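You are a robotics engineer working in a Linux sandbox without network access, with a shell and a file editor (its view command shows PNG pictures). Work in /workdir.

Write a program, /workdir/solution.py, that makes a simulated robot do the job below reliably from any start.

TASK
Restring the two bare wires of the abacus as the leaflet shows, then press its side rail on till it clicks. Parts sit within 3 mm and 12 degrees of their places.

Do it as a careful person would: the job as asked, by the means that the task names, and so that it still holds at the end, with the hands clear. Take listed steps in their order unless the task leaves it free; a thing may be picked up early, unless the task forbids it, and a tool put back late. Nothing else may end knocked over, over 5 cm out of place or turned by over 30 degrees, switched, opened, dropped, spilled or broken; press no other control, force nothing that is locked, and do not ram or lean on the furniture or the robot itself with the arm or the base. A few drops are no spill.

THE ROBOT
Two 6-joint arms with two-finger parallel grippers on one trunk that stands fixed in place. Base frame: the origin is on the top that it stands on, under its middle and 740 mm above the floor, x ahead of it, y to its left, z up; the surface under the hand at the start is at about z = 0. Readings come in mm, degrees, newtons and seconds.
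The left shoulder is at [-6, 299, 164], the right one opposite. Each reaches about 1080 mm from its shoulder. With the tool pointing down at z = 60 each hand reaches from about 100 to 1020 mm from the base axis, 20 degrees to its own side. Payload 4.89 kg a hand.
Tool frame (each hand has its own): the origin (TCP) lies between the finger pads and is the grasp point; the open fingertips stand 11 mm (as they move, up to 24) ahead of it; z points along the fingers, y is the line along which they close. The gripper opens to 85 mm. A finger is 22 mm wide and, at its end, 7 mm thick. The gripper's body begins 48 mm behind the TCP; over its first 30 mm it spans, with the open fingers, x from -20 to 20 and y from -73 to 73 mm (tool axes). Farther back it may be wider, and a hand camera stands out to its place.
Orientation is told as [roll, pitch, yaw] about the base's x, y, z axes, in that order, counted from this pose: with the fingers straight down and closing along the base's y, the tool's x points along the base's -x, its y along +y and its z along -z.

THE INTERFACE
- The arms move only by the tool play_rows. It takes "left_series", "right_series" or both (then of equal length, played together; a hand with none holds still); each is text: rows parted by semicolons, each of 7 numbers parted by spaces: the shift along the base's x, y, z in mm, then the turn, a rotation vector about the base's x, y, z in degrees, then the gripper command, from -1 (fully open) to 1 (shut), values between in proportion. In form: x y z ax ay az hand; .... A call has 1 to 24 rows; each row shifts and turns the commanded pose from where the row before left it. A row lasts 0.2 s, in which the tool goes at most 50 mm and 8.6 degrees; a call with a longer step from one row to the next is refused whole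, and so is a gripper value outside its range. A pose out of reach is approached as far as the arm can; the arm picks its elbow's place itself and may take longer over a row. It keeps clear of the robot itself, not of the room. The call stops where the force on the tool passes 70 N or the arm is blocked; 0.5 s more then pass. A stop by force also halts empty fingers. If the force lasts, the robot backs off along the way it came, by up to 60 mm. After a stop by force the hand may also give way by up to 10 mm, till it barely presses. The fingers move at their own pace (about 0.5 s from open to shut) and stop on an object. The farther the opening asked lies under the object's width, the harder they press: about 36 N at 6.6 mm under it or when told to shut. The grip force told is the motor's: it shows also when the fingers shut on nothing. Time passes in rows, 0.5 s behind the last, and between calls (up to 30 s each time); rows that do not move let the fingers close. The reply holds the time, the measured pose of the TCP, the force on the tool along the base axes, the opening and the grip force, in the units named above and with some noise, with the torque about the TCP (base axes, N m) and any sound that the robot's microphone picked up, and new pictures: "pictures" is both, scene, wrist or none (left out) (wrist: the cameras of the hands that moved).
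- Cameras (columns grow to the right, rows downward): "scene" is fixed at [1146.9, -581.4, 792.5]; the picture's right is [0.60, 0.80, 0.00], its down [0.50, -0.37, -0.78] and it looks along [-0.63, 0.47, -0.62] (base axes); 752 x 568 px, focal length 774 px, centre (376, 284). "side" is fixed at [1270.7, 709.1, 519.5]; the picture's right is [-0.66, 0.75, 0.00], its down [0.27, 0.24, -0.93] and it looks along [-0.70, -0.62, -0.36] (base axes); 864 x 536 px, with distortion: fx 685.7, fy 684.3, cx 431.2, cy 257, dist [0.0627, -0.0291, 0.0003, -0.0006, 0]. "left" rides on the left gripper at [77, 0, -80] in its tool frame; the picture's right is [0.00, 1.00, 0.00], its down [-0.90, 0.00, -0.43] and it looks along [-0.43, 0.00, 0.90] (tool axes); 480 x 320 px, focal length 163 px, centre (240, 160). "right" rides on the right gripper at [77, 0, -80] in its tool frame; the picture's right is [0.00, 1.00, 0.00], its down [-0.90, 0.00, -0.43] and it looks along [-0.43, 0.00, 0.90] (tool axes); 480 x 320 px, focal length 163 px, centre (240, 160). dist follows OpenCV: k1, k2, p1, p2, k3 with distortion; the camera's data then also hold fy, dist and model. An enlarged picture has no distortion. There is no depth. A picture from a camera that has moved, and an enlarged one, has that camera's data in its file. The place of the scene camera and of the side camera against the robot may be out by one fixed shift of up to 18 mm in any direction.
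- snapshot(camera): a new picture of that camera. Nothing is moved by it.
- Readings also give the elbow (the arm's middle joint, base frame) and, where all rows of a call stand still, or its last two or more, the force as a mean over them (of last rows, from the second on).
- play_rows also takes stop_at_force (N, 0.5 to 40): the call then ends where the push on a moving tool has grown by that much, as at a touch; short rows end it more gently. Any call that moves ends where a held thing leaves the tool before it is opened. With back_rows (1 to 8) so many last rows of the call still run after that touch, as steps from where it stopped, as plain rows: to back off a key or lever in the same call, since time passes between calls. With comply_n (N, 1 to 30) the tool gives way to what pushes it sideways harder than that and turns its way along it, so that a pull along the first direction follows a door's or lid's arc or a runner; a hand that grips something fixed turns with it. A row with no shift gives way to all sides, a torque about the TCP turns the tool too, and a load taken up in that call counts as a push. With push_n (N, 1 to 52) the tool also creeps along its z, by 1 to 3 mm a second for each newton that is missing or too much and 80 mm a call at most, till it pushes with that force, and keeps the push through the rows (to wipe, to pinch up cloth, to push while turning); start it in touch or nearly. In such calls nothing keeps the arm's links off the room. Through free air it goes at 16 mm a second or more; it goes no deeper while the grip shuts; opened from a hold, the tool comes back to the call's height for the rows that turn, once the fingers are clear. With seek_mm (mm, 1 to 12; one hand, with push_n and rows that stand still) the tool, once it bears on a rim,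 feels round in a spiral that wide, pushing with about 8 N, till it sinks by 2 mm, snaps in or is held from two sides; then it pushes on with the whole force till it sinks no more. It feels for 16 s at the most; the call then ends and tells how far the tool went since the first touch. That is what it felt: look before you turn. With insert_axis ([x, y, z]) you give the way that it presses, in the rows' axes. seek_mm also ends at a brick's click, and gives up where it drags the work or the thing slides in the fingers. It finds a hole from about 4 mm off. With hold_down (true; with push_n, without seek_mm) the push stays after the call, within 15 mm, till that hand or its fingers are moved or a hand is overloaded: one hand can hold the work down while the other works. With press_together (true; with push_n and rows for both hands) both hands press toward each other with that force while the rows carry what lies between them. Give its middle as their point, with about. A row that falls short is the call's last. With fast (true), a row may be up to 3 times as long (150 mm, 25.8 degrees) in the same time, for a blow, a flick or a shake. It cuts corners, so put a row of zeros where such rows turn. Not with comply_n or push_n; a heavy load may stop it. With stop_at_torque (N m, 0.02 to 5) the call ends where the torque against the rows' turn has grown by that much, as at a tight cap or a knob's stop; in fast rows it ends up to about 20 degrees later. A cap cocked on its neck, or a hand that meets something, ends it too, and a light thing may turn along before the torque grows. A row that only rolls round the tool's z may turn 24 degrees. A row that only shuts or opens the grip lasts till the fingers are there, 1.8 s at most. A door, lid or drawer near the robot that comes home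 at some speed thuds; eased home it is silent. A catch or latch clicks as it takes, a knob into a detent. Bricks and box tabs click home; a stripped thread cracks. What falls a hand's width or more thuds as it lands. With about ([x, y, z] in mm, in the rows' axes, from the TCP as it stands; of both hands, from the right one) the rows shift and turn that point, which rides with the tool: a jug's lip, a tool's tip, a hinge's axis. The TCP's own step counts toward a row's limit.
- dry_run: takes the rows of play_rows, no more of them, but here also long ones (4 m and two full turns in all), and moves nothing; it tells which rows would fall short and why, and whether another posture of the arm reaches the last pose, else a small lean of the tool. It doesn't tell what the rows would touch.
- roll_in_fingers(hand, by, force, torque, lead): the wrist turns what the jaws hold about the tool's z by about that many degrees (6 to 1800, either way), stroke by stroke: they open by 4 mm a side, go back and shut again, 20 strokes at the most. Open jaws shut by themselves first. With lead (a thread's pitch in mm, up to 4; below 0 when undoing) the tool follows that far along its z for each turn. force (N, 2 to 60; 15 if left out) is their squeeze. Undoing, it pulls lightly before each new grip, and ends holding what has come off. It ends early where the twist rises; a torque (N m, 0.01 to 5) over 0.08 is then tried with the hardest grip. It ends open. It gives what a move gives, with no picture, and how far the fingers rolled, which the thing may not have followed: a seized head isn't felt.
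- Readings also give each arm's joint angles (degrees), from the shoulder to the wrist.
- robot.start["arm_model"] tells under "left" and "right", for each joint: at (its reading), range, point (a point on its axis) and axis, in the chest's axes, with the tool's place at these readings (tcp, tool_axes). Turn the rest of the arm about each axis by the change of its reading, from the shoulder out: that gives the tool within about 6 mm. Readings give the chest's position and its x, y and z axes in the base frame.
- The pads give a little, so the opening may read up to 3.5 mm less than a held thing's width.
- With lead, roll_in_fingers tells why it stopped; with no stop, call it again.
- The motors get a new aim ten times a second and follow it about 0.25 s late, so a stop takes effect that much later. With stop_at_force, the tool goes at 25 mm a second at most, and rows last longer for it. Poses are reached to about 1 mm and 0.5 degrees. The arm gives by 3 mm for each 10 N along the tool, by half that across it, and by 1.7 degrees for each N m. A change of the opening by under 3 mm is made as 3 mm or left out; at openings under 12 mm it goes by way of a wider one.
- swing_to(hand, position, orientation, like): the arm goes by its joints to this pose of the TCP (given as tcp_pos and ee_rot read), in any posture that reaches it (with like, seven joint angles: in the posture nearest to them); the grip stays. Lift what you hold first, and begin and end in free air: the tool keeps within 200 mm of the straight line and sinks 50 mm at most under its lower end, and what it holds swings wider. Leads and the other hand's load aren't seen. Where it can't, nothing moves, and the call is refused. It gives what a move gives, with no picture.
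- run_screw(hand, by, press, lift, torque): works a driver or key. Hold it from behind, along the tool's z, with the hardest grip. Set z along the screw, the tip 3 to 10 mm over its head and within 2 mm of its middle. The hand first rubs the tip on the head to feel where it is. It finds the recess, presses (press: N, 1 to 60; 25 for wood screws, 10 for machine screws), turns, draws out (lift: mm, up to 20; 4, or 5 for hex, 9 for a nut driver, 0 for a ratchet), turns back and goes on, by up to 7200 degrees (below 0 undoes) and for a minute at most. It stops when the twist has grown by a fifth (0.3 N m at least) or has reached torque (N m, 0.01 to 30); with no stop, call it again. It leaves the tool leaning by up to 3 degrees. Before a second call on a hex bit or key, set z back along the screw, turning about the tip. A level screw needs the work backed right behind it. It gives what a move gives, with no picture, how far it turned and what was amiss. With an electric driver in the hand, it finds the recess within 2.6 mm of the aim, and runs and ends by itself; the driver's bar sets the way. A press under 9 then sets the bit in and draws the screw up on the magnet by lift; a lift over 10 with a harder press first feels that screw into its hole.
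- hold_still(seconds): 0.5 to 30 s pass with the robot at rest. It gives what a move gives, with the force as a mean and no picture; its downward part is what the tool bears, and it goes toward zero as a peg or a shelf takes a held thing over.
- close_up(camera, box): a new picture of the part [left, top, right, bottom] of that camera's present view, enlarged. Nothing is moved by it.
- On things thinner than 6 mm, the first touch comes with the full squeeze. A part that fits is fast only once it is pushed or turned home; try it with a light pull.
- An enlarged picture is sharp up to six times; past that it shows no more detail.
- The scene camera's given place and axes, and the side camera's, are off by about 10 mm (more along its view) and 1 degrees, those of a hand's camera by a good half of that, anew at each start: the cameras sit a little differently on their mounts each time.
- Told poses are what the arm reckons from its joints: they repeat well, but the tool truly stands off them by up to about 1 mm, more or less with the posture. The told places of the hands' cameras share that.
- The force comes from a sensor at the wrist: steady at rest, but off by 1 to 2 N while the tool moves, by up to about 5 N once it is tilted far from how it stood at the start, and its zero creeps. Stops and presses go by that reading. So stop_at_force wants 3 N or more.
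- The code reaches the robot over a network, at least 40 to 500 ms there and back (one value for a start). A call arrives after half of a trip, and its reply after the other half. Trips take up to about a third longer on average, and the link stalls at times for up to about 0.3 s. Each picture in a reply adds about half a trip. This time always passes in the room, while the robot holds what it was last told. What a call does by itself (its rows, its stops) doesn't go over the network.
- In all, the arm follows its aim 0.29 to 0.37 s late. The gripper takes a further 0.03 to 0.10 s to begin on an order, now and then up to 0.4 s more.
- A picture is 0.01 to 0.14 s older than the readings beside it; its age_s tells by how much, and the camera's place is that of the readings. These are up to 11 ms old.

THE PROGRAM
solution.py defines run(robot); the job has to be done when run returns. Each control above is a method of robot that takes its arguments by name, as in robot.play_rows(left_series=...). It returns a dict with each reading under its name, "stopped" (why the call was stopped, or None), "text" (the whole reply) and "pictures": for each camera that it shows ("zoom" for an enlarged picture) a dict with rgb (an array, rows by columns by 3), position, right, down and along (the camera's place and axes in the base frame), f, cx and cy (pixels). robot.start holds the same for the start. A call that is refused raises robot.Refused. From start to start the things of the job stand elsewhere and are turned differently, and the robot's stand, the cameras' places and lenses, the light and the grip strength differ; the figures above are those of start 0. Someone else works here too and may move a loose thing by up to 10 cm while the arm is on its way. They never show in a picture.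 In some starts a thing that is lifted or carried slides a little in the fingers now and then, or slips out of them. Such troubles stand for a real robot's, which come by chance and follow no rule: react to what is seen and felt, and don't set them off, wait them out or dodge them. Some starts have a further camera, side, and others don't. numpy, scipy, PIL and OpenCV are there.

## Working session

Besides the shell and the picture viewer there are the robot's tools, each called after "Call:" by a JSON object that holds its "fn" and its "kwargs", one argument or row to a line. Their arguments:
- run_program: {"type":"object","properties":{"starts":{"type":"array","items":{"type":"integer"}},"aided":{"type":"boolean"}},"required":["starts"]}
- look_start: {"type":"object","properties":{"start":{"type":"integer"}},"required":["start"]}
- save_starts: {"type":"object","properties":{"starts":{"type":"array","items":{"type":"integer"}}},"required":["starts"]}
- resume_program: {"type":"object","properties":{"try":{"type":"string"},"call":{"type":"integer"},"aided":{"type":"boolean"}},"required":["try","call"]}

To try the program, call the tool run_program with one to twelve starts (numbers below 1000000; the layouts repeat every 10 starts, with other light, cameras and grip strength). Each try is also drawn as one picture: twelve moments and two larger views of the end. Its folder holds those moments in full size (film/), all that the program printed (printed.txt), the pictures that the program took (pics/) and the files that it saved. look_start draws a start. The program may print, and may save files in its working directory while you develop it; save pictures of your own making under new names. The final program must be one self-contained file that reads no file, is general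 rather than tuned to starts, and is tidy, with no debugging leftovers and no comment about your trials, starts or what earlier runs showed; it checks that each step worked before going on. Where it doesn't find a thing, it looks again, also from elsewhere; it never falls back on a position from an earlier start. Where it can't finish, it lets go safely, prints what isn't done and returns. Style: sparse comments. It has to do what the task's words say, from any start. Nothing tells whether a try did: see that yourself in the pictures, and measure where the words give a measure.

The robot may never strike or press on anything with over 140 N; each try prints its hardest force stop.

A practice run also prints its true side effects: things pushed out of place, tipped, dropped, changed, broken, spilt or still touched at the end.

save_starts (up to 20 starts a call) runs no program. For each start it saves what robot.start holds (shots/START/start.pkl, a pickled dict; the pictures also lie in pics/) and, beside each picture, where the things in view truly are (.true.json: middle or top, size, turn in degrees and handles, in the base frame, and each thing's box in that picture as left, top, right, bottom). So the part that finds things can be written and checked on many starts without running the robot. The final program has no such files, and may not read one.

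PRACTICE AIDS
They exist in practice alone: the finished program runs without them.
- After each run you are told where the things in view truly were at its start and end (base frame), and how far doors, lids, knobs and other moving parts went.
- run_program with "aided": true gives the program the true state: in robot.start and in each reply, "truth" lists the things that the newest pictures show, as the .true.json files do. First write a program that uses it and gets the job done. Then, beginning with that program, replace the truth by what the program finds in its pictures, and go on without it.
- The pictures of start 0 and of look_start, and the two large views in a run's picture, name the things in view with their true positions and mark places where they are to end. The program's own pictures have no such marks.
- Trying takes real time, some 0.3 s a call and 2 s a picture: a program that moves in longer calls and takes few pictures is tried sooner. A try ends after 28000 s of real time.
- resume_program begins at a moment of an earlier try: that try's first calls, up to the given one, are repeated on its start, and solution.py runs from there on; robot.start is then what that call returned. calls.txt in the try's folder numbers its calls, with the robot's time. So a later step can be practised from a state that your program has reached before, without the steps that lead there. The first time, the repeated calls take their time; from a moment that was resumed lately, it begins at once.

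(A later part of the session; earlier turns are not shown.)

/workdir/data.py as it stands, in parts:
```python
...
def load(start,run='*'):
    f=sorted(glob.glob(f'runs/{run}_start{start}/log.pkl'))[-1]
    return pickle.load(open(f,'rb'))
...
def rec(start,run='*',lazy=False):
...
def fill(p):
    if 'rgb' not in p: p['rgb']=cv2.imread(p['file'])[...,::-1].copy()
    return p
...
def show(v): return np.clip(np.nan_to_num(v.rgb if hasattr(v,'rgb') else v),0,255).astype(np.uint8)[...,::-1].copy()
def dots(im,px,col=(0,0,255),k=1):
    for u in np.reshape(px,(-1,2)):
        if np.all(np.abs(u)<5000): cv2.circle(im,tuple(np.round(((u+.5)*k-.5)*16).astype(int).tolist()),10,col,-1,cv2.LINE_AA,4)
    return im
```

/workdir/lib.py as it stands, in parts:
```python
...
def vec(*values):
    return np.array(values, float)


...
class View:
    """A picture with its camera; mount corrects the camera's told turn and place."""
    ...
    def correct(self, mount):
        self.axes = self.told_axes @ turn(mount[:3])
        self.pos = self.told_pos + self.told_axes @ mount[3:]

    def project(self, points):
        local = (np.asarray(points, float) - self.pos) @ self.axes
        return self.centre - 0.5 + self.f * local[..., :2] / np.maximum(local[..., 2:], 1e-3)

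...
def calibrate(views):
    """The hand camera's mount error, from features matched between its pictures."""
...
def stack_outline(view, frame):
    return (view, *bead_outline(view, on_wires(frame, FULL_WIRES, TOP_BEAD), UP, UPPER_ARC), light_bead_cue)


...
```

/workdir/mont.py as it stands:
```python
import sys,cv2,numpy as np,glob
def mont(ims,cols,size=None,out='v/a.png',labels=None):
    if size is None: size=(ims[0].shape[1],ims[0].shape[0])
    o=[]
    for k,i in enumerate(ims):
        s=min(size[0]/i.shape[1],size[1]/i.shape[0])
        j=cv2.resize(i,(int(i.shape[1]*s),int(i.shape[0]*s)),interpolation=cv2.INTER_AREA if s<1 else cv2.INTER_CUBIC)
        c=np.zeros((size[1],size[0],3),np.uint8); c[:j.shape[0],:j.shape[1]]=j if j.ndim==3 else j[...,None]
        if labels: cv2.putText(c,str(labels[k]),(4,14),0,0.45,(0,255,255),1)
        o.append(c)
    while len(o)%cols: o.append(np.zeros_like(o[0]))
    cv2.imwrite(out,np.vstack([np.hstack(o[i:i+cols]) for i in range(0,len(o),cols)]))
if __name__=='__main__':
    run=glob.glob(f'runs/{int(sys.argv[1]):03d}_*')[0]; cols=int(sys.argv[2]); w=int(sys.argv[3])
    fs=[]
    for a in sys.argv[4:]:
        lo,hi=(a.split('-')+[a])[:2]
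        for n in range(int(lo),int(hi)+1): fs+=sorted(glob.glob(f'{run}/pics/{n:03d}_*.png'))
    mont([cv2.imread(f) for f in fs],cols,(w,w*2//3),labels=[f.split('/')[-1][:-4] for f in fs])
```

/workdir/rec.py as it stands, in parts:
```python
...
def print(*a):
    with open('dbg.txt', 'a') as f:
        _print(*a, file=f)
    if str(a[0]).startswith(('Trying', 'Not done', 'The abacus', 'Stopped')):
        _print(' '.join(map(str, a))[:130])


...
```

View /workdir/v/a.png

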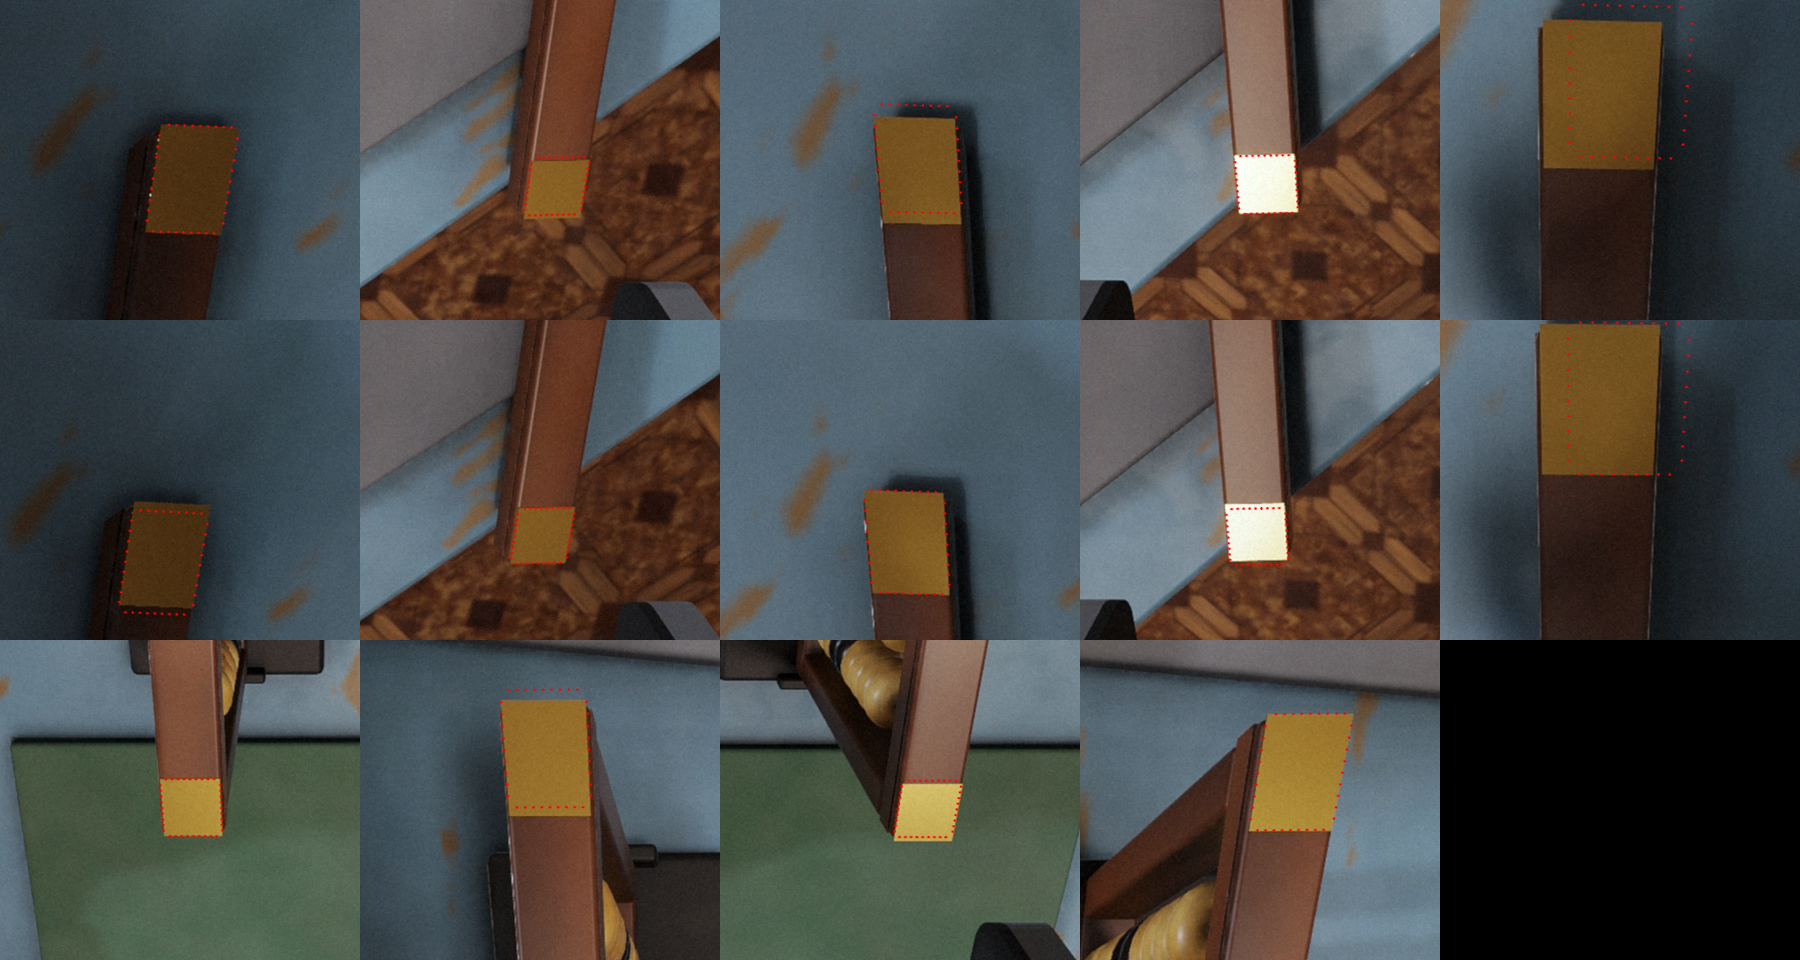

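```bash
cd /workdir && grep gauge runs/022*/dbg.txt | cut -c6-170; cat > t_g2.py <<'EOF'
from data import *
from lib import *
import sys
def gauge_sets(run,s):
    L=rec(s,run,True); out=[]
    f=f'v/mount_{run}_{s}.pkl'
    if not os.path.exists(f):
        Z=[e for e in L if e[3]=='survey' and e[0]=='close_up'][:20 if int(run)>20 else 16]
        pickle.dump({h:calibrate([View(fill(e[2]['pictures']['zoom'])) for e in Z if e[1]['camera']==h])[0] for h in ('left','right')},open(f,'wb'))
    M=pickle.load(open(f,'rb'))
    for n,e in enumerate(L):
        if e[0]=='note':
            Z=[x for x in L[:n] if x[3]=='gauge' and x[0]=='close_up'][-5:]
            out.append((e[1]['hand'],M[e[1]['hand']],e[1]['mount'],e[1]['frame'],[View(fill(x[2]['pictures']['zoom'])) for x in Z]))
    return out
if __name__=='__main__':
    h,m0,m1,fr,V=gauge_sets('022',94)[1]; print(h,m0,m1,fr); rows=[]
    for m,f in ((m0,vec(505.03,-119.6,0,89.96)),(m1,fr)):
        ims=[]
        for v in V: v.correct(m); ims.append(dots(show(v),v.project(stack_outline(v,f)[1])))
        rows+= [np.hstack(ims[:3]),np.hstack(ims[3:]+[0*ims[0]])]
    cv2.imwrite('v/a.png',np.vstack(rows))
EOF
python3 t_g2.py
```

```text
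022_start90/dbg.txt:gauge right [-0.11 -0.15 -0.03 -0.02 -0.91  0.13] [504.77  80.04   0.    90.05] [1.   0.8  0.94 0.99 0.94]
022_start90/dbg.txt:gauge left [ 0.11 -0.05  0.04  0.07  1.42 -0.33] [ 5.0507e+02  7.9320e+01 -2.0000e-02  8.9890e+01] [0.96 0.76 0.88 0.58 0.96]
022_start91/dbg.txt:gauge right [ 0.01 -0.12 -0.08  0.53 -0.07  0.35] [5.0449e+02 7.9780e+01 1.0000e-02 9.0020e+01] [0.95 0.86 0.92 1.   1.  ]
022_start91/dbg.txt:gauge left [ 0.01 -0.02 -0.12 -0.03  0.23  0.25] [ 5.0593e+02  7.9670e+01 -3.0000e-02  9.0070e+01] [0.97 0.76 0.85 1.   1.  ]
022_start92/dbg.txt:gauge right [-0.05  0.01 -0.07 -0.05 -0.26  0.11] [ 5.0479e+02 -1.1845e+02 -1.0000e-02  9.0190e+01] [1.   0.86 0.88 1.   1.  ]
022_start92/dbg.txt:gauge left [ 0.11  0.03 -0.08  0.54  1.6  -0.25] [ 5.0543e+02 -1.1880e+02 -3.0000e-02  9.0100e+01] [1.   0.74 0.92 0.99 0.95]
022_start93/dbg.txt:gauge right [-0.18 -0.1  -0.07  1.01 -1.11  0.74] [ 504.41 -119.8    -0.     90.15] [1.  0.9 0.9 1.  1. ]
022_start93/dbg.txt:gauge left [ 0.09  0.09 -0.01 -0.34  1.22  0.12] [ 5.0517e+02 -1.2023e+02 -2.0000e-02  9.0070e+01] [0.99 0.88 0.87 0.91 1.  ]
022_start94/dbg.txt:gauge right [-0.06 -0.03  0.04  0.19  0.27  0.48] [ 5.0476e+02 -1.1990e+02  3.0000e-02  8.9940e+01] [1.   0.98 0.91 1.   1.  ]
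022_start94/dbg.txt:gauge left [ 0.09  0.07 -0.02  4.57  0.29  3.91] [ 5.0491e+02 -1.1842e+02 -1.0000e-02  8.9910e+01] [0.27 0.57 0.6  0.92 0.76]
022_start95/dbg.txt:gauge right [ 0.21 -0.06 -0.13  0.69  0.27  0.12] [505.42  79.69   0.    90.13] [0.94 0.83 0.94 1.   0.96]
022_start95/dbg.txt:gauge left [ 0.22 -0.05  0.02  0.68  1.39 -0.03] [5.0605e+02 7.8480e+01 1.0000e-02 9.0030e+01] [0.99 0.8  0.88 1.   0.97]
022_start96/dbg.txt:gauge right [-0.07 -0.02 -0.11  0.67  0.08  0.43] [ 5.0476e+02 -1.1976e+02  1.0000e-02  9.0200e+01] [1.   0.93 0.95 1.   1.  ]
022_start96/dbg.txt:gauge left [ 0.03 -0.02 -0.03  0.49  0.41 -0.38] [ 5.0432e+02 -1.2163e+02 -4.0000e-02  9.0020e+01] [1.   0.9  0.85 1.   1.  ]
022_start97/dbg.txt:gauge right [ 0.05  0.03 -0.16  0.42  0.05  0.25] [ 5.0561e+02 -1.2004e+02  1.0000e-02  9.0220e+01] [0.99 0.92 0.85 1.   0.97]
022_start98/dbg.txt:gauge left [-0.19  0.03 -0.02  0.   -0.13 -0.13] [ 5.0449e+02  1.3068e+02 -3.0000e-02  8.9920e+01] [0.97 0.83 0.86 1.   1.  ]
022_start99/dbg.txt:gauge right [-0.07 -0.09 -0.06  0.93 -0.61  0.3 ] [ 5.0548e+02 -1.1996e+02  3.0000e-02  8.9990e+01] [0.97 0.93 0.87 0.94 1.  ]
022_start99/dbg.txt:gauge left [-0.06  0.02 -0.01  0.42  1.1  -0.42] [ 5.0582e+02 -1.1910e+02 -3.0000e-02  9.0040e+01] [0.96 0.86 0.93 0.88 0.94]
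left [ -0.15   1.25   0.14 -14.48   4.2   -9.44] [-0.06  1.32  0.12 -9.91  4.49 -5.52] [ 504.91 -118.42   -0.01   89.91]
```

View /workdir/v/a.png

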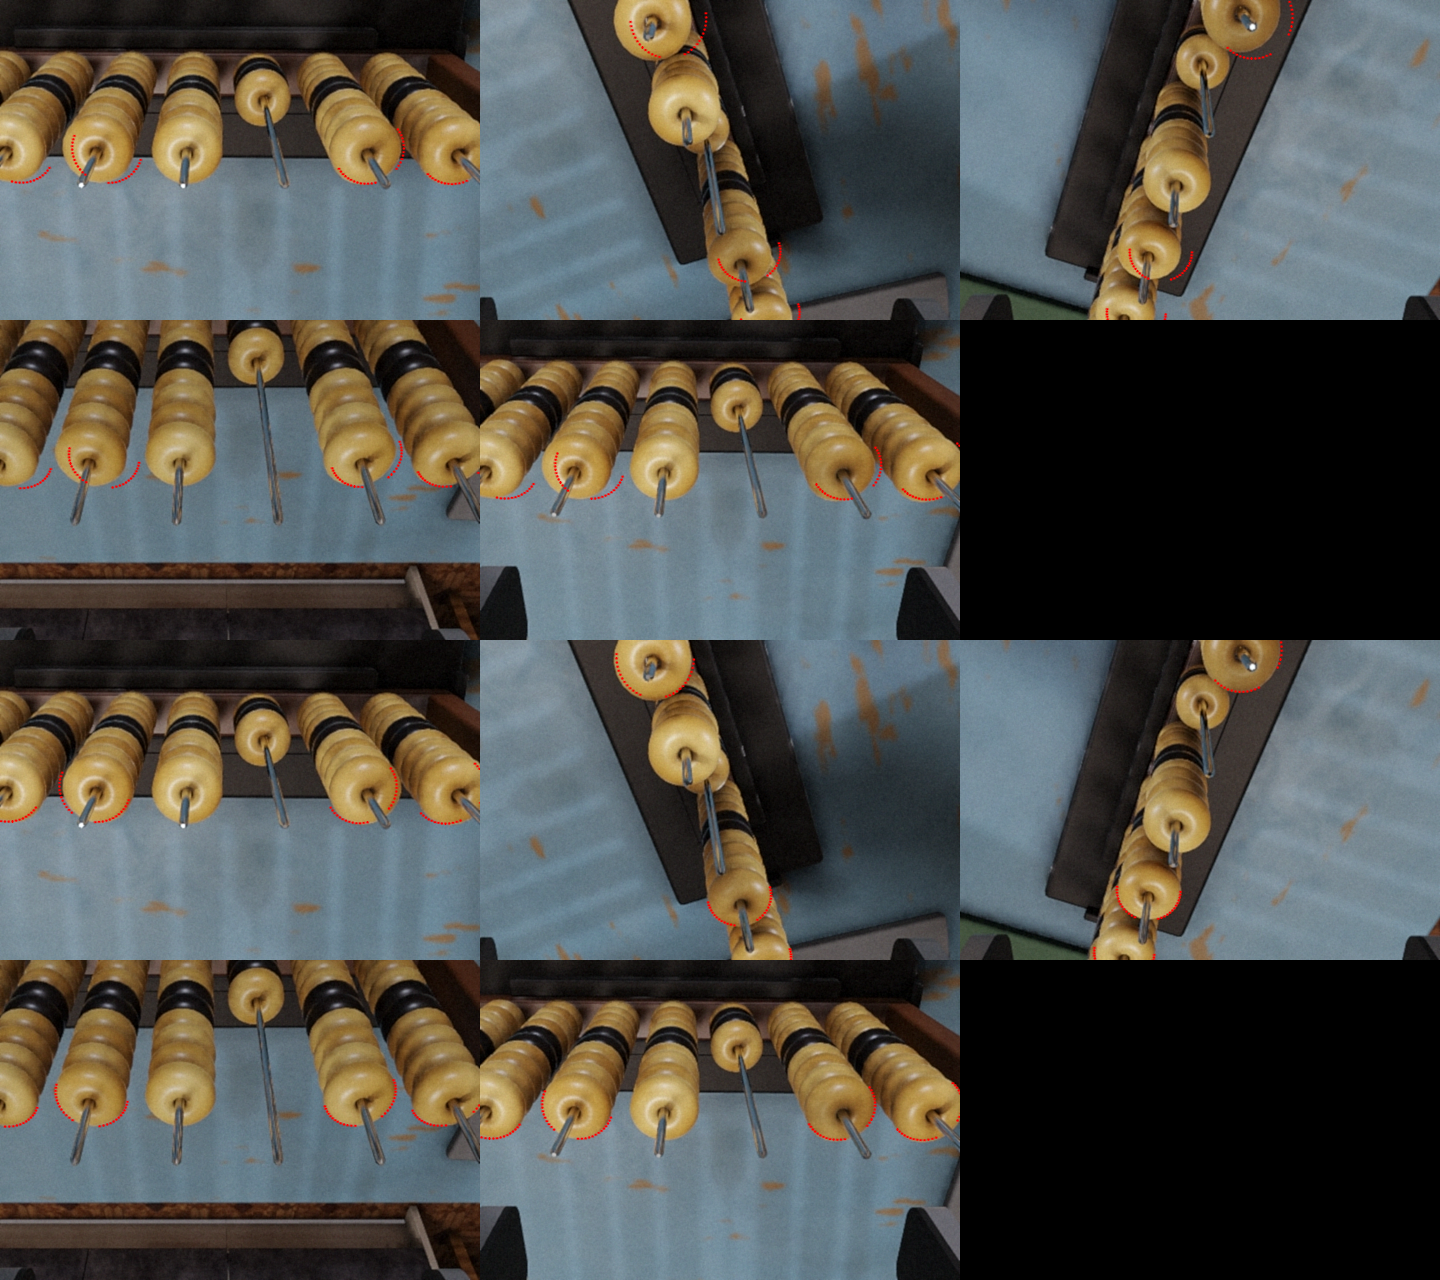

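```bash
cd /workdir && wc -l src/* && cat build.py
```

```text
  150 src/10_geom.py
   98 src/15_hand.py
   68 src/20_edges.py
   74 src/30_beads.py
   35 src/35_frame.py
   74 src/36_solids.py
  115 src/37_rail.py
  147 src/40_map.py
  181 src/50_plan.py
  511 src/60_job.py
 1453 total
import glob,sys,re
s='\n\n'.join(open(f).read().strip('\n')+'\n' for f in sorted(glob.glob('src/*.py')))
open('lib.py','w').write(s)
if 'final' in sys.argv:
    s=''.join(l for l in s.splitlines(True) if not l.rstrip().endswith('# DEBUG') and 'self.robot.tag =' not in l).rstrip()+'\n'
if len(sys.argv)>1:
    open('solution.py','w').write(s+''.join('\n\n'+open(f).read() for f in sys.argv[1:] if f!='final'))
```

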